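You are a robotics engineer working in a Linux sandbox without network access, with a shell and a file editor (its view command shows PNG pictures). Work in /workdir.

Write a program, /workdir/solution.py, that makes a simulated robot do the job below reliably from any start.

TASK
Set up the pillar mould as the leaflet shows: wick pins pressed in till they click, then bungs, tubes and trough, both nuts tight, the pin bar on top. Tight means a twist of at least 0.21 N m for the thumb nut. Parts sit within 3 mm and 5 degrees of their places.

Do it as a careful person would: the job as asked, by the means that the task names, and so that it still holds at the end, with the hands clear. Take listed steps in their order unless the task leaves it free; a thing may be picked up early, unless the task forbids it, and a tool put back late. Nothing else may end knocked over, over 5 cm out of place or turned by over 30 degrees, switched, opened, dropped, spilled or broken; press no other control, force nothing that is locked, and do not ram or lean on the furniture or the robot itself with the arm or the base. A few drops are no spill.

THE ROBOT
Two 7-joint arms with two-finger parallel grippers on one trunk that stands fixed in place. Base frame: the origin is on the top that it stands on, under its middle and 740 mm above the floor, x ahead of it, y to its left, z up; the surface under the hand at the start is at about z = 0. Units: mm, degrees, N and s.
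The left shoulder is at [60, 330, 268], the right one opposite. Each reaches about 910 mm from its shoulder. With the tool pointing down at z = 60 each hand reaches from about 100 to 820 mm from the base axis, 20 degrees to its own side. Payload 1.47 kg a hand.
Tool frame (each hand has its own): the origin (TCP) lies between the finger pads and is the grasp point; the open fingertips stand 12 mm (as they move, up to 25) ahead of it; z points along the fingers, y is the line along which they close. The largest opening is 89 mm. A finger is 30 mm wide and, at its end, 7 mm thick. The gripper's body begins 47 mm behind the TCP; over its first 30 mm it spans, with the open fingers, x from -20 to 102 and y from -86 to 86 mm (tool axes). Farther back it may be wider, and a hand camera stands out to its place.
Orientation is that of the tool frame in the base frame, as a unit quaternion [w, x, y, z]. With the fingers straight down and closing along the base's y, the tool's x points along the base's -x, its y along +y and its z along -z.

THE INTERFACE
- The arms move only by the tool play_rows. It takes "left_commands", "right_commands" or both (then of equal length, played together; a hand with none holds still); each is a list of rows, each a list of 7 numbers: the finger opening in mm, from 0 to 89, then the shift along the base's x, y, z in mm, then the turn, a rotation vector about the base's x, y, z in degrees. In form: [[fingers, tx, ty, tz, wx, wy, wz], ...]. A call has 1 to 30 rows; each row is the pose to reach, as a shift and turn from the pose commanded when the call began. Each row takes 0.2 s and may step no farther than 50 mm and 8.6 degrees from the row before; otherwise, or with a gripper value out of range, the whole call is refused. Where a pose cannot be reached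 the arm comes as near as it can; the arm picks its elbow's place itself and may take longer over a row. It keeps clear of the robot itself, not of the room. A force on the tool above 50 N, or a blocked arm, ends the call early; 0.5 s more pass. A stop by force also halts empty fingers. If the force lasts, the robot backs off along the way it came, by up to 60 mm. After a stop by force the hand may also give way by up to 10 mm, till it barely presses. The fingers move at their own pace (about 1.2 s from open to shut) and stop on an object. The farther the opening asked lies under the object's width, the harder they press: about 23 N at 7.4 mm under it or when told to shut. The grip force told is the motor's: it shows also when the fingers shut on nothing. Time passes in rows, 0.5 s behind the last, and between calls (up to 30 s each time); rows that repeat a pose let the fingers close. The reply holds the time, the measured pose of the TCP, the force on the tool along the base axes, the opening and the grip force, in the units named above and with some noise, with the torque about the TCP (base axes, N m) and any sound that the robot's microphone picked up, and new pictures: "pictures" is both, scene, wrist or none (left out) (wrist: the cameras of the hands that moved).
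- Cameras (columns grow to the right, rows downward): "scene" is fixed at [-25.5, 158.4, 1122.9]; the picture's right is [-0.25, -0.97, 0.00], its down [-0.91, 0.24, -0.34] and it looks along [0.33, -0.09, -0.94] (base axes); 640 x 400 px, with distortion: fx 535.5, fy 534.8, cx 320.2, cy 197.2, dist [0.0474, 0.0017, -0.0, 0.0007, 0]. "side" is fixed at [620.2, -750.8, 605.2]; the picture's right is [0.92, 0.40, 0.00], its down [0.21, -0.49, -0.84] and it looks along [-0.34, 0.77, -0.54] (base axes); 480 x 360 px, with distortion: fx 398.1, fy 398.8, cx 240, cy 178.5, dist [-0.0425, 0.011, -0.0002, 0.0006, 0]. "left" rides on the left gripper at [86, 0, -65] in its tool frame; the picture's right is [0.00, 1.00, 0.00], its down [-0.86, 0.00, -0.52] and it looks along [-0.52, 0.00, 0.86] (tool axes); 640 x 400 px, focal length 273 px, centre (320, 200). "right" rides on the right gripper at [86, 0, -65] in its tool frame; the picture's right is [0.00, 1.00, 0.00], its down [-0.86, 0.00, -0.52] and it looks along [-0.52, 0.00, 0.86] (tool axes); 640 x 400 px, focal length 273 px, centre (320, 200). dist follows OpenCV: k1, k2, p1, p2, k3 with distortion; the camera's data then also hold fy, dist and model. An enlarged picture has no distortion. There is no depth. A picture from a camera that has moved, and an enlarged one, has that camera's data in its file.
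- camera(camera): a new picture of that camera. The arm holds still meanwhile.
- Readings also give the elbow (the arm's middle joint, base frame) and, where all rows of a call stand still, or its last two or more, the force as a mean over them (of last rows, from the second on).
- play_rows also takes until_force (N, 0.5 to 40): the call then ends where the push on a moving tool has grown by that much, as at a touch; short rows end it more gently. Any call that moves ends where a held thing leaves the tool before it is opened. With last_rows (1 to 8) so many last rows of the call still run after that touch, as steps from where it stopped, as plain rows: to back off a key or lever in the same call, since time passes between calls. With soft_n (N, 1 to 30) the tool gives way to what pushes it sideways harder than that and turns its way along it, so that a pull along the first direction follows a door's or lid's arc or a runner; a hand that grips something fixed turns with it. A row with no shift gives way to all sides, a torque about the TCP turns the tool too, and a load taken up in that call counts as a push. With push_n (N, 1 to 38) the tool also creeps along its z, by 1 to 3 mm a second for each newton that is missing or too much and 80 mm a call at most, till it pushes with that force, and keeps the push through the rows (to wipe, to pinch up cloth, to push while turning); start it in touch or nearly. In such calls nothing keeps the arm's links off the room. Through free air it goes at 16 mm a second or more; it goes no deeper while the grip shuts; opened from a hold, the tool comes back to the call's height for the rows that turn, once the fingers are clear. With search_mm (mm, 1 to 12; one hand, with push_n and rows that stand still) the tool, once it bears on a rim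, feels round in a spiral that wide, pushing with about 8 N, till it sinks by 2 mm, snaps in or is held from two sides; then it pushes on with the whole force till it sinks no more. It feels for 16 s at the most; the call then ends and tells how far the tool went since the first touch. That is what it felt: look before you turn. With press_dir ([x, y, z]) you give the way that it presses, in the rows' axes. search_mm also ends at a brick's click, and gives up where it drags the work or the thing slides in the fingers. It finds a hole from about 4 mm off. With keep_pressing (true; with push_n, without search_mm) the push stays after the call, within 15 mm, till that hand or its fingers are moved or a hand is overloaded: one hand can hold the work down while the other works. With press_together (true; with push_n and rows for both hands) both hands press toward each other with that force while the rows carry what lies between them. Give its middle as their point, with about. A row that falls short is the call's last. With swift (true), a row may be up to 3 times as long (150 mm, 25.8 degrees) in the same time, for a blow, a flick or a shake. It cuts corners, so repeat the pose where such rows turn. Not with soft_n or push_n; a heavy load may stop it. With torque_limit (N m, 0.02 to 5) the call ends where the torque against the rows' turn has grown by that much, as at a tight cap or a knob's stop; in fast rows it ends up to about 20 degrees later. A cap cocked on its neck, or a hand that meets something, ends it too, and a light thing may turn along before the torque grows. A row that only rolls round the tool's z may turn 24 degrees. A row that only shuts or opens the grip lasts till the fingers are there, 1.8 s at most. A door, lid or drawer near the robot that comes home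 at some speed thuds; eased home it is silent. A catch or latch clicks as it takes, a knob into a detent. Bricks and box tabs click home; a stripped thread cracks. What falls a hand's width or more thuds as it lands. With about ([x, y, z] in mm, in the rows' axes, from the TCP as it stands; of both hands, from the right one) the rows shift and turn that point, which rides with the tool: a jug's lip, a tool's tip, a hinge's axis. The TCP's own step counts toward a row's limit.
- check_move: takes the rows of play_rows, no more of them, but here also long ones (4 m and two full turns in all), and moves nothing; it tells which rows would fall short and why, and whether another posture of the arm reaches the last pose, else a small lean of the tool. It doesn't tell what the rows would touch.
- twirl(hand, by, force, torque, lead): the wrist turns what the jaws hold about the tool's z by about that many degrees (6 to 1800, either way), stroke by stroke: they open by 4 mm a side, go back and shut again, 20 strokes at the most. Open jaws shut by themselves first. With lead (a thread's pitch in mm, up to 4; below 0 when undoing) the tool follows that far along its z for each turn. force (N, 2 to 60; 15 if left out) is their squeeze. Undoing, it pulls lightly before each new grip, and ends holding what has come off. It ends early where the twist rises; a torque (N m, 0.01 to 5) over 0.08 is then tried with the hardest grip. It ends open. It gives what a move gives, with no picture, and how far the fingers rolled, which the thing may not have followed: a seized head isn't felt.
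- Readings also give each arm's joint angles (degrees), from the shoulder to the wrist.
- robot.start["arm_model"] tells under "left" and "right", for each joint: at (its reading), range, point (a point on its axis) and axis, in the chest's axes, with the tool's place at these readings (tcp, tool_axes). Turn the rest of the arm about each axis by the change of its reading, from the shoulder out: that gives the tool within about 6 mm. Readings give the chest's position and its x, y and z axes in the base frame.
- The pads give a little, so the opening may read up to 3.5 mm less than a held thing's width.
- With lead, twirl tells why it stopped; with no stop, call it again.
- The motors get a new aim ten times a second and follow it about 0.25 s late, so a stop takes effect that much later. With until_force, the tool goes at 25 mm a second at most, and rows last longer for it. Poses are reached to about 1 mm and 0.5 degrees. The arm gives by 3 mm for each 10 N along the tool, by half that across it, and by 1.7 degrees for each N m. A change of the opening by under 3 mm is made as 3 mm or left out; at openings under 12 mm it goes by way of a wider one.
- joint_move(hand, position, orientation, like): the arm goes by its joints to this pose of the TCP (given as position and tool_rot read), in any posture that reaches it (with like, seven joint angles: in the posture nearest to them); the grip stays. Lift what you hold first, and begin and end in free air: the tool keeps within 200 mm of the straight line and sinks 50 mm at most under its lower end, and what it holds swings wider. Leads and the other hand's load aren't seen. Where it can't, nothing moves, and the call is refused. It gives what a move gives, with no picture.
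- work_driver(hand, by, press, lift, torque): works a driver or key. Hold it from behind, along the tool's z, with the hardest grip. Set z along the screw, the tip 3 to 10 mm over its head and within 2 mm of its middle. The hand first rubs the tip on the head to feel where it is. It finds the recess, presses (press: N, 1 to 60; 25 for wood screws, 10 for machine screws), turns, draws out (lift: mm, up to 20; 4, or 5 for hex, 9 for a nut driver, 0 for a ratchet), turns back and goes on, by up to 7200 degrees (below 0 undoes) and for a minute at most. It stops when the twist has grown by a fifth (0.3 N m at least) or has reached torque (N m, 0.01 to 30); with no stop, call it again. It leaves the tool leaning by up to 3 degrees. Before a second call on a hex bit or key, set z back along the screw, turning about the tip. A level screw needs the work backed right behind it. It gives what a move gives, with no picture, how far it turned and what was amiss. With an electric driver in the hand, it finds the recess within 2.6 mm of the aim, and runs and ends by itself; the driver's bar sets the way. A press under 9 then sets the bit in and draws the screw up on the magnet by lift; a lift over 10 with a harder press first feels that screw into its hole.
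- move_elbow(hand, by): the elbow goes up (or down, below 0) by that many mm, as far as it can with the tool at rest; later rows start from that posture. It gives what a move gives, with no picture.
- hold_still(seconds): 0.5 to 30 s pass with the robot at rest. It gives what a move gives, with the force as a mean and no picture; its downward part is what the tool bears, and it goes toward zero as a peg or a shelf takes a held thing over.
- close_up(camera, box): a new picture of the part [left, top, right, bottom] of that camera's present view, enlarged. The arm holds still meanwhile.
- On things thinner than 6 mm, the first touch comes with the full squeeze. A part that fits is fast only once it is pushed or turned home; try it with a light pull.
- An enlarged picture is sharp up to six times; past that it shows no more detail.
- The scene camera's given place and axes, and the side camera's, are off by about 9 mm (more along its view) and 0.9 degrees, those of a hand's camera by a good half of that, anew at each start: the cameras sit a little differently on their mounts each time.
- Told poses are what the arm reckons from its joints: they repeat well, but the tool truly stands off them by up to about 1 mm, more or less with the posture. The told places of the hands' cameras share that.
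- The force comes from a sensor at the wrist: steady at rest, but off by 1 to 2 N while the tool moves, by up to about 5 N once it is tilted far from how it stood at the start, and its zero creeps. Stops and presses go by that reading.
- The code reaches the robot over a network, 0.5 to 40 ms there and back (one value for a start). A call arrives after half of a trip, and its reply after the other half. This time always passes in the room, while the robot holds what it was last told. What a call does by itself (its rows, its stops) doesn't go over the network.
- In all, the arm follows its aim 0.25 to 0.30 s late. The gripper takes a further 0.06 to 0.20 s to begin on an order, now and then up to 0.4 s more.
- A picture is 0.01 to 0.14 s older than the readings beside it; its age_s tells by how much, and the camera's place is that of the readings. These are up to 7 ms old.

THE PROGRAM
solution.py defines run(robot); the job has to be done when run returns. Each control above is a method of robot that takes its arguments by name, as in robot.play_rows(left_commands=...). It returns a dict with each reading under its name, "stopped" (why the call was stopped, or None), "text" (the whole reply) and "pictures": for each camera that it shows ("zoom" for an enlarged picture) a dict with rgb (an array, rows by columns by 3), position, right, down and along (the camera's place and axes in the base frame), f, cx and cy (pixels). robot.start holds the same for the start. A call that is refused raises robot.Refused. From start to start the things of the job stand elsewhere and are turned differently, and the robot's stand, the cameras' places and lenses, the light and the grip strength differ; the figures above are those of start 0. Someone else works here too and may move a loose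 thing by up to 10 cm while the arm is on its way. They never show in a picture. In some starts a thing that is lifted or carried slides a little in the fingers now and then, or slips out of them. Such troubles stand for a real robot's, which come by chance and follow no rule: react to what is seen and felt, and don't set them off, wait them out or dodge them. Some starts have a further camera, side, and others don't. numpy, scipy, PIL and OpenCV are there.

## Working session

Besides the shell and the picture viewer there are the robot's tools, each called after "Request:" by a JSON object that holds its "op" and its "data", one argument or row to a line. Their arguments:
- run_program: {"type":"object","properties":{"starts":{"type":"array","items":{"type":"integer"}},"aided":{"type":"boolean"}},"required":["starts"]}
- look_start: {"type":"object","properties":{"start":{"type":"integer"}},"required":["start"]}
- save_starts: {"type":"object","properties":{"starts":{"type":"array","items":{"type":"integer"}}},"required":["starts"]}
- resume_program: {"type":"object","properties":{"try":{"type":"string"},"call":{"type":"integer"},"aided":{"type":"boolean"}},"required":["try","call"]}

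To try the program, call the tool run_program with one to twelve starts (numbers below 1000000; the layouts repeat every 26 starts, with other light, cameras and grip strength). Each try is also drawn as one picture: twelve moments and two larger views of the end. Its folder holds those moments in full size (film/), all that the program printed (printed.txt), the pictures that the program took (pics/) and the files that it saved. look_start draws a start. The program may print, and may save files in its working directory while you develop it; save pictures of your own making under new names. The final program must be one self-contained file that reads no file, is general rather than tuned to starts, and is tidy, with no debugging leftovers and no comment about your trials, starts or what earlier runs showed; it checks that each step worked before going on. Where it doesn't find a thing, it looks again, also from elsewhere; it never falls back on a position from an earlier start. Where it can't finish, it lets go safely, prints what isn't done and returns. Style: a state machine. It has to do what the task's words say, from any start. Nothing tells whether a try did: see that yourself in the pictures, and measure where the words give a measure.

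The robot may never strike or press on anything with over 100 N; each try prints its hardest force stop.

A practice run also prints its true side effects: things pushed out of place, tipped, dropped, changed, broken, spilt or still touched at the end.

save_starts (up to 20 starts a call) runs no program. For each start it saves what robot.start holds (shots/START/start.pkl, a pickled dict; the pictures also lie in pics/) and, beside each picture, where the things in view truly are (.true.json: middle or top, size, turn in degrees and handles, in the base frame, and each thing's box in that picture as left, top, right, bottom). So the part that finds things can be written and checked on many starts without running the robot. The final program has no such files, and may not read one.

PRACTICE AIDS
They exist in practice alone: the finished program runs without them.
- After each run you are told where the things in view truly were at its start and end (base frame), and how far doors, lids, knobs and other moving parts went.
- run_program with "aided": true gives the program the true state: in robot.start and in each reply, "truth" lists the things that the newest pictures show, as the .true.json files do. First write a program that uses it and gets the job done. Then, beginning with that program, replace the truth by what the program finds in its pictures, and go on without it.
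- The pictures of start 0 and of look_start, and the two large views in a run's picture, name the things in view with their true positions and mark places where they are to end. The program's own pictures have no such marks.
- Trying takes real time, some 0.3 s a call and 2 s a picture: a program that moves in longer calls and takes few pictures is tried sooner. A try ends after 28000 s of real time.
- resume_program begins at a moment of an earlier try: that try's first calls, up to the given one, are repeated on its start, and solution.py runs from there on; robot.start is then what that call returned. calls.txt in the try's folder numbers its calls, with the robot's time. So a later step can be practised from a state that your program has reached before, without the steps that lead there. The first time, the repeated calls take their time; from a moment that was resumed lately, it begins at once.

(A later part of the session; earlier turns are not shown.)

View /workdir/m.png

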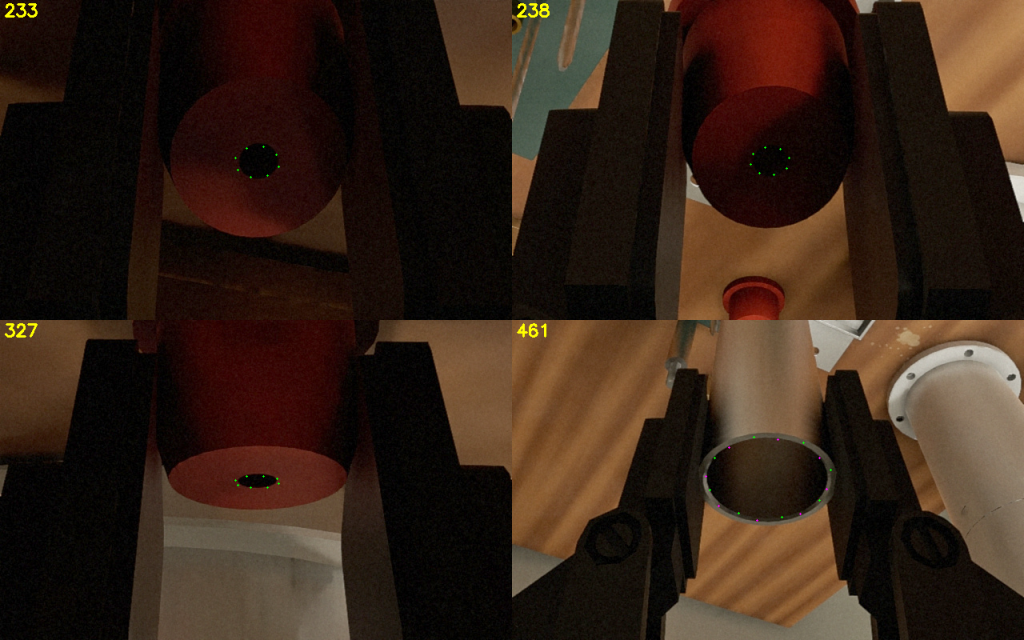

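```bash
cd /workdir && ls && wc -l src/*.py && cat build.sh mkexp.sh brief.sh show.sh && cat dbg2.py
```

```text
base.py
brief.sh
build.sh
dbg.py
dbg2.py
dev.py
dv.py
exp.py
kin.py
lib.py
m.png
mkexp.sh
mont.py
mounts.pkl
o1.txt
o2.txt
pics
q1.png
q13.png
runs
shots
show.sh
solution.py
src
start0
t1.py
t2.py
t3.py
t4.py
t5.py
t6.py
t7.py
t8.py
t9.py
truth.py
vis0.py
vv.py
  165 src/a_geometry.py
  152 src/b_view.py
  105 src/c_find.py
  138 src/d_arm.py
  219 src/e_room.py
  406 src/f_job.py
 1185 total
#!/bin/bash
# build.sh [snapshot.pkl]  -> solution.py with the debugging harness;  build.sh final -> clean
cd /workdir; cat src/[a-z]_*.py > solution.py
[ "$1" = final ] && exit
cat dbg2.py >> solution.py
python3 -c "import sys; print('RESUME =', repr(open(sys.argv[1],'rb').read()) if len(sys.argv)>1 else None)" $1 >> solution.py
#!/bin/bash
# mkexp.sh snapshot.pkl < body : an experiment on top of the program; body defines exp(job)
./build.sh $1; cat >> solution.py; cat >> solution.py <<'F'
def run(robot):
    job=Job(Spy(robot)); restore(job,_p.loads(RESUME)); exp(job)
F
#!/bin/bash
# brief.sh run : one line per plan
for D in "$@"; do echo "== $D"; python3 - $D <<'F'
import sys,re,glob
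D=glob.glob('runs/'+sys.argv[1])[0]; out=[]; cur=''; n=0
for l in open(D+'/spy.txt'):
    m=re.match(r'(\d+) (\w+)',l)
    if m:
        n=m.group(1); z=re.search(r't[\d.]+ \[[^,]*, [^,]*, ([^\]]*)\]',l)
        if 'TOUCH' in l: cur+=f' T{z.group(1)}'
        if 'push_=' in l: cur+=' p' if not cur.endswith('p') else 'p'
        if 'twirl' in l: cur+=f' w{float(z.group(1)):.0f}'+('!' if 'rose to' in l else '')
        h=re.search(r'heard: ([^\']*)',l)
        if h: cur+=' '+h.group(1).upper()+'@'+n
        for k,t in (('REFUSED','REFUSED'),('out of reach','SHORT'),('fall short','chk-short'),('passed its limit','OVERLOAD'),('was blocked','BLOCKED'),('left the','LEFT')):
            if k in l: cur+=f' {t}@{n}'
    elif '# PLAN' in l:
        out.append(cur); p=l.split(); cur=f"{n}: {p[2]} {float(p[3]):.0f} {p[4][0]} ({float(p[5][1:]):.0f} {float(p[6]):.0f})"+(f" lean{float(p[10]):.0f}" if float(p[10]) else '')+(' RELAY' if p[17]!='None' else '')
    elif '# marks' in l and 'NONE' in l: cur+=f' nomark@{l.split()[2]}'
    elif '# search' in l and 'NONE' in l: cur+=f' no-{l.split()[2]}@{l.split()[3]}'
    elif '# slid' in l and 'None' not in l:
        v=[float(x) for x in re.findall(r'-?\d+\.\d*(?:e-?\d+)?',l)]
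        if max(map(abs,v[:2]))>0.6 or abs(v[-1])>0.3: cur+=' slid(%.1f,%.1f,%.1f)@%s'%(v[0],v[1],v[-1],n)
    elif '# >' in l and re.search(r'(approach|grasp|check\w*|carry|lift) -> (choose|look_again|recover|\w*lost\w*)',l): cur+=' ['+l.split('> ',1)[1].strip().replace(' ','')+']'
    elif '# NOTE' in l: cur+=' {'+l.split('NOTE')[1].strip()+'}'
    elif '# END' in l: cur+=' '+l.strip()[2:]
out.append(cur); print('\n'.join(o for o in out if o))
F
done
#!/bin/bash
# show.sh from to [width]; env D=run dir
D=${D:-$(ls -d runs/* | tail -1)}
sed 's/T\[[^]]*\]//; s/J\[[^]]*\]//; s/play_r //; s/stopped in row//; s/([a-z]* hand)//; s/until=/u/; s/, / /g' $D/spy.txt | awk -v a=${1:-0} -v b=${2:-99999} '$1!="#"{n=$1} n>=a && n<=b' | grep -v -E '^[0-9]+ (close_|camera|check_) [lr]$' | cut -c1-${3:-150}


# ======== debugging harness (not part of the final program)
import pickle as _p, time as _t, traceback as _tb
def log(*a):
    with open('spy.txt','a') as f, np.printoptions(precision=1,suppress=True,linewidth=200): print('   #',*a,file=f)
class Spy:
    def __init__(s,r): s._r=r; s.start=r.start; s.Refused=r.Refused; s.n=0; s.t0=_t.time()
    def __getattr__(s,name):
        f=getattr(s._r,name)
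        def g(**k):
            s.n+=1
            try: r=f(**k)
            except Exception as e:
                open('spy.txt','a').write(f'{s.n} {name} REFUSED {e}\n'); raise
            h='left' if 'left_commands' in k or 'left' in (k.get('hand'),k.get('camera')) else 'right'
            extra=[l[:260].replace('the force on the tool changed by as much as was asked; the commanded pose now lies on the row\'s line, as far along as the tool got','TOUCH') for l in r['text'].split('\n') if not l.startswith(('left_','right_','chest','clock','left joints','right joints','stops so far','taken','every row')) and 'of its own' not in l]
            opts=''.join(f' {a[:5]}={b}' for a,b in k.items() if not a.endswith('commands') and a not in('hand','camera','box','position','orientation','like'))
            s_=f"{s.n} {name[:6]} {h[0]}{opts}"
            if h+'_position' in r and name not in('camera','close_up','check_move'): s_+=f" t{r['clock']} {r[h+'_position']} F{r[h+'_force']} T{r[h+'_wrist_torque']} g{r[h+'_finger_gap']} J{[round(x) for x in r[h+'_joint angles']]}"
            if r.get('truth') and name in('camera','close_up'): s.truth=r['truth']
            open('spy.txt','a').write(s_+(f' {extra}' if extra else '')+'\n')
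            return r
        return g
_look=Hand.look
def _look2(self,*a,**k):
    v=_look(self,*a,**k); d=dict(v.__dict__); d['rgb']=cv2.imencode('.jpg',v.rgb[...,::-1].astype('u1'),[1,96,cv2.IMWRITE_JPEG_SAMPLING_FACTOR,0x111111])[1].tobytes()
    v.n=self.robot.n; _p.dump(d,open(f'v{v.n:04d}.pkl','wb')); return v
Hand.look=_look2
def _fmt(p): return None if p is None else f'({p.centre[0]:.1f} {p.centre[1]:.1f} {p.centre[2]:.0f} {p.yaw:.1f})'
_fm=find_marks
def find_marks(view,pose,marks,slack):
    f=_fm(view,pose,marks,slack)
    _p.dump((pose.centre,pose.yaw,(marks.places,marks.z,marks.radius,marks.shade.__name__),slack),open(f'm{view.n:04d}.pkl','wb'))
    log('marks',view.n,f'r{marks.radius}',' '.join('%d:%.1f,%.1f'%(a,*(c-pose.point(a))[:2]) for a,c in f) or 'NONE'); return f
_se=search
def search(kind,views,*a):
    t=_t.time(); f=_se(kind,views,*a); log('search',kind.name,views[0].n,' '.join(_fmt(p) for p in f[:7]) or 'NONE'); return f
def _trace(name):
    f=getattr(Job,name)
    def g(self,*a,**k):
        r=f(self,*a,**k); P=self.plan
        if name=='choose' and r and P: log('PLAN',P.thing.kind.name,self.slot,P.hand.name,_fmt(P.thing),'lean',P.lean,'yaw %.0f %.0f room %.1f'%(P.yaw,P.end_yaw,P.room),'spot',_fmt(P.spot),'real %.0f'%(_t.time()-self.robot.t0))
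        if name=='lift': log('hold',self.hold.centre,'%.2f'%self.hold.yaw)
        if name=='still_held': log('slid',getattr(self,'slid',None))
        if name=='calibrate': log('mount',a[0].mount,_fmt(self.room.base),self.room.edge)
        if name in STATES:
            log('>',name,'->',getattr(r,'__name__',r))
            _p.dump(self.snapshot(getattr(r,'__name__',None)),open(f's{self.robot.n:04d}.pkl','wb'))
        return r
    g.__name__=name; setattr(Job,name,g)
STATES=[n for n in 'survey choose approach grasp lift set_down slide carry feed press tighten let_go check inspect look_again recover'.split() if hasattr(Job,n)]
for _n in STATES+['still_held','calibrate']:
    if hasattr(Job,_n): _trace(_n)
def _snap(self,state):
    R=self.room; T=lambda t: None if t is None else (t.centre,t.yaw,t.kind.name if hasattr(t,'kind') else None)
    return dict(state=state,base=T(R.base),block=T(R.block),leaflet=T(R.leaflet),edge=R.edge,loose=[T(t) for t in R.loose],fitted=[(k.name,s) for k,s in R.fitted],
                hands=[(h.mount,h.wood,h.opening,h in self.parked) for h in self.hands])
Job.snapshot=_snap
def restore(job,d):
    K={k.name:k for k in (BASE,BLOCK,LEAFLET)+ORDER}; R=job.room
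    T=lambda t: None if t is None else Thing(t[0],t[1],K.get(t[2],LEAFLET))
    R.base,R.block,R.leaflet,R.edge=T(d['base']),T(d['block']),T(d['leaflet']),d['edge']; R.loose=[T(t) for t in d['loose']]; R.fitted={(K[k],s) for k,s in d['fitted']}
    for h,(m,w,o,p) in zip(job.hands,d['hands']):
        h.mount,h.wood,h.opening=m,w,o
        if p: job.parked.add(h)
def run(robot):
    job=Job(Spy(robot))
    if RESUME:
        restore(job,_p.loads(RESUME)); job.survey=lambda: job.choose
    job.run(); log('END real %.0f'%(_t.time()-job.robot.t0))
```

```bash
cd /workdir && cat src/a_geometry.py src/b_view.py
```

```text
"""Sets up the pillar mould: pins, bungs, tubes, trough, nuts and pin bar, in that order.

Both hand cameras are calibrated on the mould's sockets, the table is surveyed, and a state
machine then fetches each part, fits it and checks it. Lengths are in mm, angles in degrees.
"""
import re
from dataclasses import dataclass, field, replace

import cv2
import numpy as np
from scipy.ndimage import maximum_filter
from scipy.optimize import least_squares
from scipy.spatial import cKDTree
from scipy.spatial.transform import Rotation

UP = np.array([0.0, 0.0, 1.0])
TOOL_DOWN = np.diag([-1.0, 1.0, -1.0])
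CAMERA_AT = np.array([86.0, 0.0, -65.0])
CAMERA_AXES = np.array([[0.0, 1.0, 0.0], [-0.8561, 0.0, -0.5168], [-0.5168, 0.0, 0.8561]])
PICTURE, FOCAL = np.array([640, 400]), 273.0
COLUMNS = np.array([[60.0, 330.0, 0.0], [60.0, -330.0, 0.0]])
CARRY_HEIGHT = 275.0


# ---------------------------------------------------------------- geometry

def turn(vector):
    return Rotation.from_rotvec(vector, degrees=True).as_matrix()


def turn_of(matrix):
    return Rotation.from_matrix(matrix).as_rotvec(degrees=True)


def heading(degrees):
    angle = np.radians(degrees)
    return np.stack([np.cos(angle), np.sin(angle), np.zeros_like(angle)], -1)


def bearing(vector):
    return float(np.degrees(np.arctan2(vector[1], vector[0])))


def wrap(degrees, period=360.0):
    return (degrees + period / 2) % period - period / 2


def at(point, z):
    return np.array([point[0], point[1], z], float)


def apart(a, b):
    return float(np.hypot(a[0] - b[0], a[1] - b[1]))


def attitude(yaw, lean=0.0):
    """Fingers down, the camera looking toward yaw; a lean tips the fingers that way too."""
    return turn([0, 0, yaw]) @ turn([0, -lean, 0]) @ TOOL_DOWN


def yaw_of(tool):
    return bearing(tool[:, 1]) - 90


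def finger_reach(gap):
    """How far the fingertips stand ahead of the TCP."""
    return float(np.interp(gap, [0, 12, 26, 40, 60, 75, 89], [24.4, 25.3, 25.1, 24.0, 20.9, 17.0, 12.0]))




@dataclass(eq=False)
class Pose:
    """Where something stands: the middle of its foot, and the direction of its length."""
    centre: np.ndarray
    yaw: float = 0.0

    def point(self, along=0.0, z=0.0, across=0.0):
        return self.centre + along * heading(self.yaw) + across * heading(self.yaw + 90) + z * UP


# ---------------------------------------------------------------- the parts

def bright(colours):
    return colours[..., 0].copy()


def dark(colours):
    return -colours[..., 0]


def warm(colours):
    return (colours[..., 0] - colours[..., 2]) / (colours.sum(-1) + 30)


def ruddy(colours):
    return (colours[..., 0] - colours[..., 1]) / (colours.sum(-1) + 30)


@dataclass(frozen=True)
class Marks:
    """A row of level circles by which a thing is measured; shade falls outward across their rims."""
    places: tuple
    z: float
    radius: float
    shade: object


@dataclass(frozen=True, eq=False)
class Kind:
    """A thing's size and marks, how it is gripped and where it goes on the mould."""
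    name: str
    length: float
    width: float
    height: float
    marks: Marks = None
    tip: float = 0.0        # the fingertips' height over its foot
    opening: float = 0.0    # of the fingers, before the grip
    gap: float = 0.0        # what the fingers read when they hold it
    slots: tuple = ()       # its places along the base
    above: float = 0.0      # the height of its foot just before it meets the mould
    seat: float = 0.0       # the height of its foot when it is home

    @property
    def long(self):
        return self.length > self.width


SOCKETS, STUDS, MIDDLE = (-100.0, -50.0, 0.0, 50.0, 100.0), (-160.0, 160.0), (0.0,)
BASE = Kind("base", 360, 90, 12, Marks(SOCKETS, 22, 5.3, bright))
POST = Kind("post", 15, 15, 126)
LEAFLET = Kind("leaflet", 425, 24, 0)
BLOCK = Kind("block", 200, 39, 28, Marks((-80.0, -40.0, 0.0, 40.0, 80.0), 28, 2.7, dark))
PIN = Kind("pin", 4, 4, 135, None, 77.3, 24, 4, SOCKETS, 28, 12.5)
BUNG = Kind("bung", 34, 34, 20, Marks(MIDDLE, 20, 2.25, dark), 8.8, 42, 21, SOCKETS, 152, 12)
TUBE = Kind("tube", 32, 32, 90, Marks(MIDDLE, 90, 14, dark), 67.3, 48, 31, SOCKETS, 156, 16)
TROUGH = Kind("trough", 350, 52, 16, Marks(SOCKETS, 3.8, 11.6, warm), 2.9, 66, 52, MIDDLE, 155, 106)
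NUT = Kind("nut", 30, 30, 24, Marks(MIDDLE, 24, 3.7, dark), 12.2, 46, 30, STUDS, 132, 111)
BAR = Kind("bar", 260, 18, 16, Marks(SOCKETS, 16, 3.4, dark), 2.8, 32, 18, MIDDLE, 154, 122)
ORDER = (PIN, BUNG, TUBE, TROUGH, NUT, BAR)
PIN_FOOT = 6.0


@dataclass(eq=False)
class Thing(Pose):
    kind: Kind = None

    def outline_distance(self, points):
        """How far these points lie outside its footprint."""
        offset = np.asarray(points, float)[..., :2] - self.centre[:2]
        if not self.kind.long:
            return np.linalg.norm(offset, axis=-1) - self.kind.width / 2
        beyond = np.abs(offset @ heading(self.yaw + np.array([0, 90]))[:, :2].T) - [self.kind.length / 2, self.kind.width / 2]
        return np.linalg.norm(np.maximum(beyond, 0), axis=-1) + np.minimum(beyond.max(-1), 0)

    def surface(self):
        """Points on its top and down its sides."""
        length, width, height = self.kind.length, self.kind.width, self.kind.height
        if self.kind.long:
            grid = np.meshgrid(*(np.linspace(-size / 2, size / 2, int(size / 9) + 2) for size in (length, width)))
            return self.point(grid[0].reshape(-1, 1), height, grid[1].reshape(-1, 1))
        ring = width / 2 * heading(np.linspace(0, 360, int(width / 2.5) + 4, endpoint=False))
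        return np.vstack([self.point(z=z) + ring for z in np.arange(height, 5, -20)] + [self.point(z=height)])


# ---------------------------------------------------------------- pictures

class View:
    """A hand camera's picture, placed in the base frame by way of the camera's mount."""

    def __init__(self, picture, tcp, gap, mount):
        self.rgb, self.gap = picture["rgb"].astype(np.float32), gap
        self.f, self.centre = picture["f"], np.array([picture["cx"], picture["cy"]])
        told = np.array([picture["right"], picture["down"], picture["along"]]).T @ CAMERA_AXES
        self.tool, self.tcp = Rotation.from_matrix(told).as_matrix(), np.array(tcp, float)
        self.wood = wood_tint(self.rgb)
        self.set_mount(mount)

    def set_mount(self, mount):
        self.place = self.tcp + self.tool @ (CAMERA_AT + mount[:3])
        self.axes = turn(mount[3:]) @ CAMERA_AXES @ self.tool.T

    def project(self, points):
        seen = (np.asarray(points, float) - self.place) @ self.axes.T
        return self.centre + self.f * seen[..., :2] / np.maximum(seen[..., 2:], 1e-3)

    def shows(self, points, margin=0.0):
        pixels = self.project(points)
        return ((pixels > margin) & (pixels < np.array(self.rgb.shape[1::-1]) - margin)).all(-1)

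    def behind_fingers(self, points):
        """Whether the hand's own fingers hide these points."""
        eye = (self.place - self.tcp) @ self.tool
        sight = (points - self.place) @ self.tool
        hidden = np.zeros(sight.shape[:-1], bool)
        for face in (-16.0, 0.0, 16.0):
            share = (face - eye[0]) / np.minimum(sight[..., 0], -1e-6)
            side = np.abs(eye[1] + share * sight[..., 1]) - self.gap / 2
            back = finger_reach(self.gap) + 2 - eye[2] - share * sight[..., 2]
            hidden |= (share < 1) & (back > 0) & (side > -2) & (side < 10 + 0.6 * back)
        return hidden

    def grain(self, point):
        """The size of a pixel at this point."""
        return float((point - self.place) @ self.axes[2] / self.f)

    def at_height(self, point, z):
        """Where the line of sight to this point passes the height z."""
        return self.place + (point - self.place) * (z - self.place[2]) / (point[2] - self.place[2])

    def sample(self, points):
        pixels = (self.project(points) - 0.5).astype(np.float32)
        return cv2.remap(self.rgb, pixels[..., 0], pixels[..., 1], cv2.INTER_LINEAR, borderMode=cv2.BORDER_REPLICATE)

    def plan(self, centre, half, step, yaw=0.0):
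        """The picture laid flat on the level square round centre: its colours and their places."""
        along, across = (np.arange(-h, h + step / 2, step) for h in np.broadcast_to(half, 2))
        places = centre + along[:, None, None] * heading(yaw) + across[None, :, None] * heading(yaw + 90)
        return self.sample(places), places


def ring_map(plan, radius):
    """From -1 to 1: how steadily the plan darkens outward on a circle of this radius (in cells)."""
    smooth = cv2.GaussianBlur(plan, (0, 0), 0.8)
    down, right = cv2.Sobel(smooth, cv2.CV_32F, 0, 1), cv2.Sobel(smooth, cv2.CV_32F, 1, 0)
    size = np.hypot(down, right)
    size += np.percentile(size, 80) + 1e-6
    rows, columns = np.mgrid[-int(radius + 3):int(radius + 4), -int(radius + 3):int(radius + 4)]
    rows, columns = rows - rows.mean(), columns - columns.mean()
    distance = np.hypot(rows, columns) + 1e-9
    weight = np.exp(-0.5 * ((distance - radius) / 0.8) ** 2)
    weight /= weight.sum() * distance
    return -(cv2.filter2D(down / size, -1, weight * rows) + cv2.filter2D(right / size, -1, weight * columns))


def best_place(score, places):
    cell = np.unravel_index(score.argmax(), score.shape)
    return places[cell].copy(), float(score[cell])


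def fit_circle(view, shade, centre, radius, reach):
    """Fits a level circle to the edge where shade(colours) falls outward.

    Gives its centre, its radius and the share of its rim that was found.
    """
    centre, spokes = np.array(centre, float), heading(np.arange(0, 360, 4.0))
    pixel = max(view.grain(centre), 0.1)
    slope, index = np.c_[spokes[:, :2], np.ones(len(spokes))], np.arange(len(spokes))
    for width in (max(reach, 2.5 * pixel), max(reach / 2, 2.5 * pixel), 2.5 * pixel):
        steps = np.arange(-width - 2 * pixel, width + 2 * pixel, pixel / 2)
        profile = shade(view.sample(centre + spokes[:, None] * (radius + steps)[None, :, None]))
        fall = cv2.GaussianBlur(-np.gradient(profile, axis=1), (9, 1), 1.5)
        peak = fall[:, 3:-3].argmax(1) + 3
        before, top, after = (fall[index, peak + k] for k in (-1, 0, 1))
        edge = steps[peak] + np.clip((before - after) / np.minimum(2 * (before - 2 * top + after), -1e-9), -1, 1) * pixel / 2
        weight = np.ones(len(edge))
        for _ in range(10):
            change = np.linalg.lstsq(slope * weight[:, None], edge * weight, rcond=None)[0]
            miss = edge - slope @ change
            weight = (1 + (miss / max(0.3 * pixel, np.median(np.abs(miss)))) ** 2) ** -0.75
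        centre[:2] += change[:2]
        radius += change[2]
    return centre, radius, float(np.mean((np.abs(miss) < max(0.8 * pixel, 0.02 * radius)) & (top > 0)))


def find_marks(view, pose, marks, slack):
    """The marks that this picture shows within slack of their places, as pairs of place and centre."""
    step = marks.radius / 10
    shown = [along for along in marks.places
             if view.shows(pose.point(along, marks.z), 20) and not view.behind_fingers(pose.point(along, marks.z))]
    maps = []
    for along in shown:
        colours, places = view.plan(pose.point(along, marks.z), slack + 1.5 * marks.radius, step)
        inside = np.linalg.norm(places - pose.point(along, marks.z), axis=-1) < slack
        maps.append((ring_map(marks.shade(colours), 10) * inside, places))
    if not maps:
        return []
    play = 2 * int(2.5 / step) + 1
    together = sum(maximum_filter(score, play) for score, _ in maps)
    near = maximum_filter(together >= together.max() - 1e-6, play)
    found = []
    for along, (score, places) in zip(shown, maps):
        centre, strength = best_place(score * near, places)
        if strength > 0.3 and view.shows(centre, 5 + marks.radius / view.grain(centre)):
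            centre, radius, share = fit_circle(view, marks.shade, centre, marks.radius, 0.15 * marks.radius)
            if share > 0.55 and abs(radius - marks.radius) < 0.4 + 0.08 * marks.radius:
                found.append((along, centre))
    return found


def measure(view, pose, marks, slack):
    """The pose that the marks in this picture give, or None where it shows none."""
    found = find_marks(view, pose, marks, slack)
    if not found:
        return None
    alongs, centres = (np.array(part) for part in zip(*found))
    yaw = pose.yaw
    if np.ptp(alongs) >= 80:
        yaw += wrap(bearing((alongs - alongs.mean()) @ centres) - yaw)
    return Pose(at(np.median(centres - alongs[:, None] * heading(yaw), axis=0), pose.centre[2]), yaw)


def adjust(sightings, base, mount):
    """The camera's mount and the base's pose that fit the pixels of the sockets best, and the misfit."""
    def misses(x):
        pose, out = Pose(at(x[6:8], 0), x[8]), []
        for view, pixels in sightings:
            view.set_mount(x[:6])
            for along, pixel in pixels:
                point = pose.point(along, BASE.marks.z)
                out.append((view.project(point) - pixel) * view.grain(point))
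        return np.r_[np.ravel(out), x[:3] / 100, x[3:6] / 5]

    fit = least_squares(misses, np.r_[mount, base.centre[:2], base.yaw], loss="soft_l1", f_scale=0.3)
    return fit.x[:6], Pose(at(fit.x[6:8], 0), fit.x[8]), float(np.percentile(np.abs(misses(fit.x)[:-6]), 80))
```

```bash
cd /workdir && cat src/c_find.py src/d_arm.py
```

```text
# ---------------------------------------------------------------- finding things

def tints(colours):
    """Red against green, green against blue, and brightness, as logarithms."""
    logs = np.log(colours + 8)
    return np.stack([logs[..., 0] - logs[..., 1], logs[..., 1] - logs[..., 2], logs[..., 1]], -1)


def wood_tint(rgb):
    """The tint of the table top, which is what most of the warm pixels show."""
    tint = tints(cv2.blur(rgb, (5, 5))[::4, ::4]).reshape(-1, 3)
    wooden = tint[(tint[:, 0] > 0.15) & (tint[:, 1] > 0.15) & (tint[:, 2] > 3.7)]
    return np.median(wooden if len(wooden) > 100 else tint, axis=0)


def qualities(colours, wood):
    """How red, tan, grey and so on these colours are: 0 for the table, about 1 for a part."""
    tint = tints(colours)
    reddish, golden, light = tint[..., 0], tint[..., 1], tint[..., 2] - wood[2]
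    hue = golden - reddish * wood[1] / wood[0]
    grey = np.clip((0.7 - (reddish + golden) / (wood[0] + wood[1])) / 0.45, 0, 1)
    green = np.clip((0.25 * golden + wood[0] - 0.33 - reddish) / 0.15, 0, 1)
    glare = np.clip((light - 0.5) / 0.3, 0, 1)
    return {"red": -hue / 0.6, "tan": hue / 0.16 * (1 - grey), "grey": grey, "green": green * (1 - glare),
            "brass": np.maximum((hue - 0.15) / 0.3 * (1 - grey), glare), "dark": (-light - 0.3) / 0.6}


def overhead(views, centre, half, step):
    """Qualities of the level patch round centre, as most of the views see them, and their places."""
    layers = {}
    for view in views:
        colours, places = view.plan(centre, half, step)
        unseen = ~view.shows(places) | view.behind_fingers(places)
        for name, layer in qualities(cv2.GaussianBlur(colours, (0, 0), 0.6), view.wood).items():
            layers.setdefault(name, []).append(np.where(unseen, np.inf, np.clip(layer, 0, 1)))
    seen = np.isfinite(layers["red"]).sum(0)
    middle = np.stack([np.maximum(seen - 1, 0) // 2, seen // 2]).clip(0, len(views) - 1)
    maps = {name: np.where(seen > 0, np.take_along_axis(np.sort(stack, 0), middle, 0).mean(0), 0).astype(np.float32)
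            for name, stack in layers.items()}
    return dict(maps, seen=seen > 0), places


def band(layer, step, inner, outer):
    """The mean of a layer between two radii round each cell."""
    reach = int(outer / step) + 1
    distance = np.hypot(*np.mgrid[-reach:reach + 1, -reach:reach + 1]) * step
    kernel = np.clip((outer - distance) / step + 0.5, 0, 1) * np.clip((distance - inner) / step + 0.5, 0, 1)
    return cv2.filter2D(layer, -1, kernel / kernel.sum())


def round_score(kind, maps, step):
    """How well each cell does as the middle of this round thing."""
    if kind is BUNG:
        return band(maps["red"], step, 3, 13) - band(maps["red"], step, 22, 28)
    if kind is NUT:
        return band(maps["brass"], step, 5, 13) - band(maps["brass"], step, 20, 26)
    rim = band(maps["grey"], step, 14, 16) - band(maps["grey"], step, 18, 21)
    hollow = band(maps["dark"], step, -1, 12) - band(maps["dark"], step, 14.5, 16)
    return 1.5 * np.minimum(rim, hollow)


def long_score(kind, maps, step, yaw):
    """How well each cell does as the middle of this long thing, lying at this yaw."""
    layer = maps[{BASE: "green", TROUGH: "grey", LEAFLET: "grey"}.get(kind, "tan")]
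    side = int(np.hypot(*layer.shape))
    spin = np.array([heading(yaw + 90), heading(yaw)])[:, 1::-1]
    warp = np.c_[spin, side / 2 - spin @ (np.array(layer.shape[::-1]) - 1) / 2]
    upright = cv2.warpAffine(np.dstack([layer, maps["seen"]]).astype(np.float32), warp, (side, side))

    def mean(length, width, along=0.0, across=0.0):
        box = cv2.blur(upright, (2 * round(width / step / 2 - 0.5) + 1, 2 * round(length / step / 2 - 0.5) + 1))
        return np.roll(box[..., 0] / np.maximum(box[..., 1], 0.45), (-round(along / step), -round(across / step)), (0, 1))

    near, far = (mean(kind.length, 10, across=way * (kind.width / 2 + 10)) for way in (1, -1))
    ends = sum(mean(20, kind.width, along=way * (kind.length / 2 + 12)) for way in (1, -1))
    flanks = near + 1 - far if kind is LEAFLET else np.maximum(near, far)
    score = mean(kind.length, kind.width - 2) - 0.15 * ends - flanks
    return cv2.warpAffine(score, warp, layer.shape[::-1], flags=cv2.INTER_LINEAR | cv2.WARP_INVERSE_MAP)


def search(kind, views, centre, half, least=0.5):
    """Poses where this kind of thing shows in the patch round centre, the likeliest first."""
    step = 3.0 if kind.long else 1.5
    level = {TROUGH: 6.0, BUNG: 15.0}.get(kind, kind.height)
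    maps, places = overhead(views, at(centre, level), np.add(half, kind.length / 2 + 15), step)
    yaws = np.arange(0, 180, 2.5) if kind.long else [0.0]
    scores = np.array([long_score(kind, maps, step, yaw) if kind.long else round_score(kind, maps, step) for yaw in yaws])
    score, which = scores.max(0), scores.argmax(0)
    score[(np.abs(places - at(centre, 0))[..., :2] > half).any(-1)] = 0
    score *= score == maximum_filter(score, 7)
    found = []
    for cell in np.argsort(-score, axis=None)[:np.count_nonzero(score > least)]:
        place = places.reshape(-1, 3)[cell]
        if all(apart(place, other.centre) > max(0.6 * kind.length, 28) for other in found):
            found.append(Pose(at(place, 0), float(yaws[which.flat[cell]])))
    return found


def table_edge(views):
    """How far to the left the table top is seen to reach: a wall may stand right behind it."""
    maps, places = overhead(views, np.array([330.0, 680.0, 0.0]), (200, 300), 4.0)
    wooden = ((maps["grey"] < 0.5) & maps["seen"]).sum(0) / np.maximum(maps["seen"].sum(0), 30)
    return float(places[0, np.cumsum(wooden - 0.5).argmax(), 1])


# ---------------------------------------------------------------- the arms

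class Chain:
    """One arm's kinematics, from the model that the robot gives at the start."""

    def __init__(self, start, name):
        model, chest = start["arm_model"][name], np.array(start["chest position"], float)
        to_base = np.array(start["chest axes"], float).T
        self.zero, self.limits = np.array(model["at"], float), np.array(model["range"], float)
        self.points = np.array(model["point"], float) @ to_base.T + chest
        self.axes = np.array(model["axis"], float) @ to_base.T
        self.axes /= np.linalg.norm(self.axes, axis=1, keepdims=True)
        self.tcp = to_base @ model["tcp"] + chest
        self.tool = Rotation.from_matrix(to_base @ np.array(model["tool_axes"], float).T).as_matrix()

    def forward(self, joints):
        """The joints' points and axes, the TCP and the tool's axes at these angles."""
        turns = turn(self.axes * (joints - self.zero)[:, None])
        spin, shift, points, axes = np.eye(3), np.zeros(3), [], []
        for point, axis, own in zip(self.points, self.axes, turns):
            points.append(spin @ point + shift)
            axes.append(spin @ axis)
            spin = spin @ own
            shift = points[-1] - spin @ point
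        return np.array(points), np.array(axes), spin @ self.tcp + shift, spin @ self.tool

    def inverse(self, place, tool, seed, locked=2):
        """Angles near the seed that reach the pose without rolling the upper arm, or None."""
        joints = np.array(seed, float)
        freedom = np.where(np.arange(7) == locked, 0.02, 1.0)
        for _ in range(40):
            points, axes, tcp, now = self.forward(joints)
            miss = np.r_[(place - tcp) / 300, np.radians(turn_of(tool @ now.T))]
            if np.linalg.norm(miss) < 1e-3:
                joints[6] = wrap(joints[6])
                inside = (joints > self.limits[:, 0] + 2) & (joints < self.limits[:, 1] - 2)
                return joints if inside.all() else None
            slope = np.vstack([np.cross(axes, tcp - points).T / 300, axes.T]) * freedom
            step = np.degrees(freedom * (slope.T @ np.linalg.solve(slope @ slope.T + 1e-3 * np.eye(6), miss)))
            joints += step * min(1.0, 25 / np.abs(step).max())
        return None


class Hand:
    """One arm with its gripper and camera. It keeps the pose last commanded as its aim."""

    def __init__(self, robot, name):
        self.robot, self.name, self.side = robot, name, 1 if name == "left" else -1
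        self.chain = Chain(robot.start, name)
        self.shoulder = at(self.chain.points[0], 0)
        self.mount, self.wood, self.opening, self.heard = np.zeros(6), None, 89.0, []
        self.read(robot.start)
        self.aim, self.aim_tool = self.place, self.tool

    def read(self, reply):
        w, x, y, z = reply[self.name + "_tool_rot"]
        self.place, self.tool = np.array(reply[self.name + "_position"], float), Rotation.from_quat([x, y, z, w]).as_matrix()
        self.joints, self.gap = np.array(reply[self.name + "_joint angles"], float), reply[self.name + "_finger_gap"]
        self.stopped, self.text = reply["stopped"], reply["text"]
        self.heard += re.findall(r"\w+", " ".join(re.findall(r"heard: (.*)", self.text)))

    def follow(self, reply, place, tool):
        """Takes in the reply to a move toward this pose, and tells whether the hand got there."""
        self.read(reply)
        miss, twist = self.place - place, turn_of(self.tool @ tool.T)
        arrived = not self.stopped and np.linalg.norm(miss) < 4 and np.linalg.norm(twist) < 2
        trust = 0.3 if arrived else 1.0
        self.aim, self.aim_tool = place + trust * miss, turn(trust * twist) @ tool
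        return arrived

    def azimuth(self, place):
        return bearing(place - self.shoulder)

    def posture(self, place, tool):
        """The joint angles for this pose with the arm in an upright plane, or None."""
        return self.chain.inverse(place, tool, [-self.side * self.azimuth(place), -10, 0, 140, 0, 50, 0])

    def row(self, place, tool):
        return [float(value) for value in (self.opening, *(place - self.aim), *turn_of(tool @ self.aim_tool.T))]

    def reaches(self, places, tool):
        reply = self.robot.check_move(**{self.name + "_commands": [self.row(place, tool) for place in places]})
        return "fall short" not in reply["text"]

    def move(self, place, tool=None, step=40.0, **options):
        """Goes straight to the pose, step mm a row; False where it was stopped or fell short."""
        tool = self.aim_tool if tool is None else tool
        while True:
            whole = np.array(self.row(place, tool))
            count = int(max(1, np.ceil(np.linalg.norm(whole[1:4]) / step), np.ceil(np.linalg.norm(whole[4:]) / 7.5)))
            rows = [np.r_[whole[0], whole[1:] * k / count] for k in range(1, min(count, 30) + 1)]
            reply = self.robot.play_rows(**{self.name + "_commands": [row.tolist() for row in rows]}, **options)
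            arrived = self.follow(reply, self.aim + rows[-1][1:4], turn(rows[-1][4:]) @ self.aim_tool)
            if not arrived or count <= 30:
                return arrived

    def feel(self, place, tool=None, force=4.0, step=5.0):
        """Goes slowly to the pose; False where it touched something on the way."""
        return self.move(place, tool, step, until_force=force)

    def push(self, over, force):
        """Presses down for a moment, steering back over this place, off which the load bends the arm."""
        shift = at(over - self.place, 0)
        self.read(self.robot.play_rows(**{self.name + "_commands": [self.row(self.aim + shift, self.aim_tool)] * 4}, push_n=force))
        self.aim = at(self.aim + shift, self.place[2])

    def swing(self, place, tool):
        """Goes by the joints to the pose."""
        x, y, z, w = Rotation.from_matrix(tool).as_quat().tolist()
        reply = self.robot.joint_move(hand=self.name, position=place.tolist(), orientation=[w, x, y, z],
                                      like=self.posture(place, tool).tolist())
        return self.follow(reply, place, tool)

    def grip(self, opening):
        self.opening = float(opening)
        self.read(self.robot.play_rows(**{self.name + "_commands": [self.row(self.aim, self.aim_tool)] * 2}))

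    def twirl(self, **options):
        self.read(self.robot.twirl(hand=self.name, **options))
        self.aim, self.aim_tool, self.opening = self.place, self.tool, float(self.gap)

    def look(self, target=None, span=None):
        """A picture: the whole view, or enlarged so that it shows span mm round the target."""
        seen = None if target is None else (turn(self.mount[3:]) @ CAMERA_AXES
                                            @ (self.tool.T @ (target - self.place) - CAMERA_AT - self.mount[:3]))
        size = 40 if seen is None else int(np.clip(np.ceil(FOCAL * span / max(seen[2], 1) / 5), 7, 40))
        if size == 40:
            picture = self.robot.camera(camera=self.name)["pictures"][self.name]
        else:
            half = size * np.array([8, 5])
            middle = np.clip(PICTURE / 2 + FOCAL * seen[:2] / seen[2], half, PICTURE - half).astype(int)
            picture = self.robot.close_up(camera=self.name, box=[*map(int, middle - half), *map(int, middle + half)])["pictures"]["zoom"]
        view = View(picture, self.place, self.gap, self.mount)
        if self.wood is not None:
            view.wood[:2] = self.wood
        return view
```

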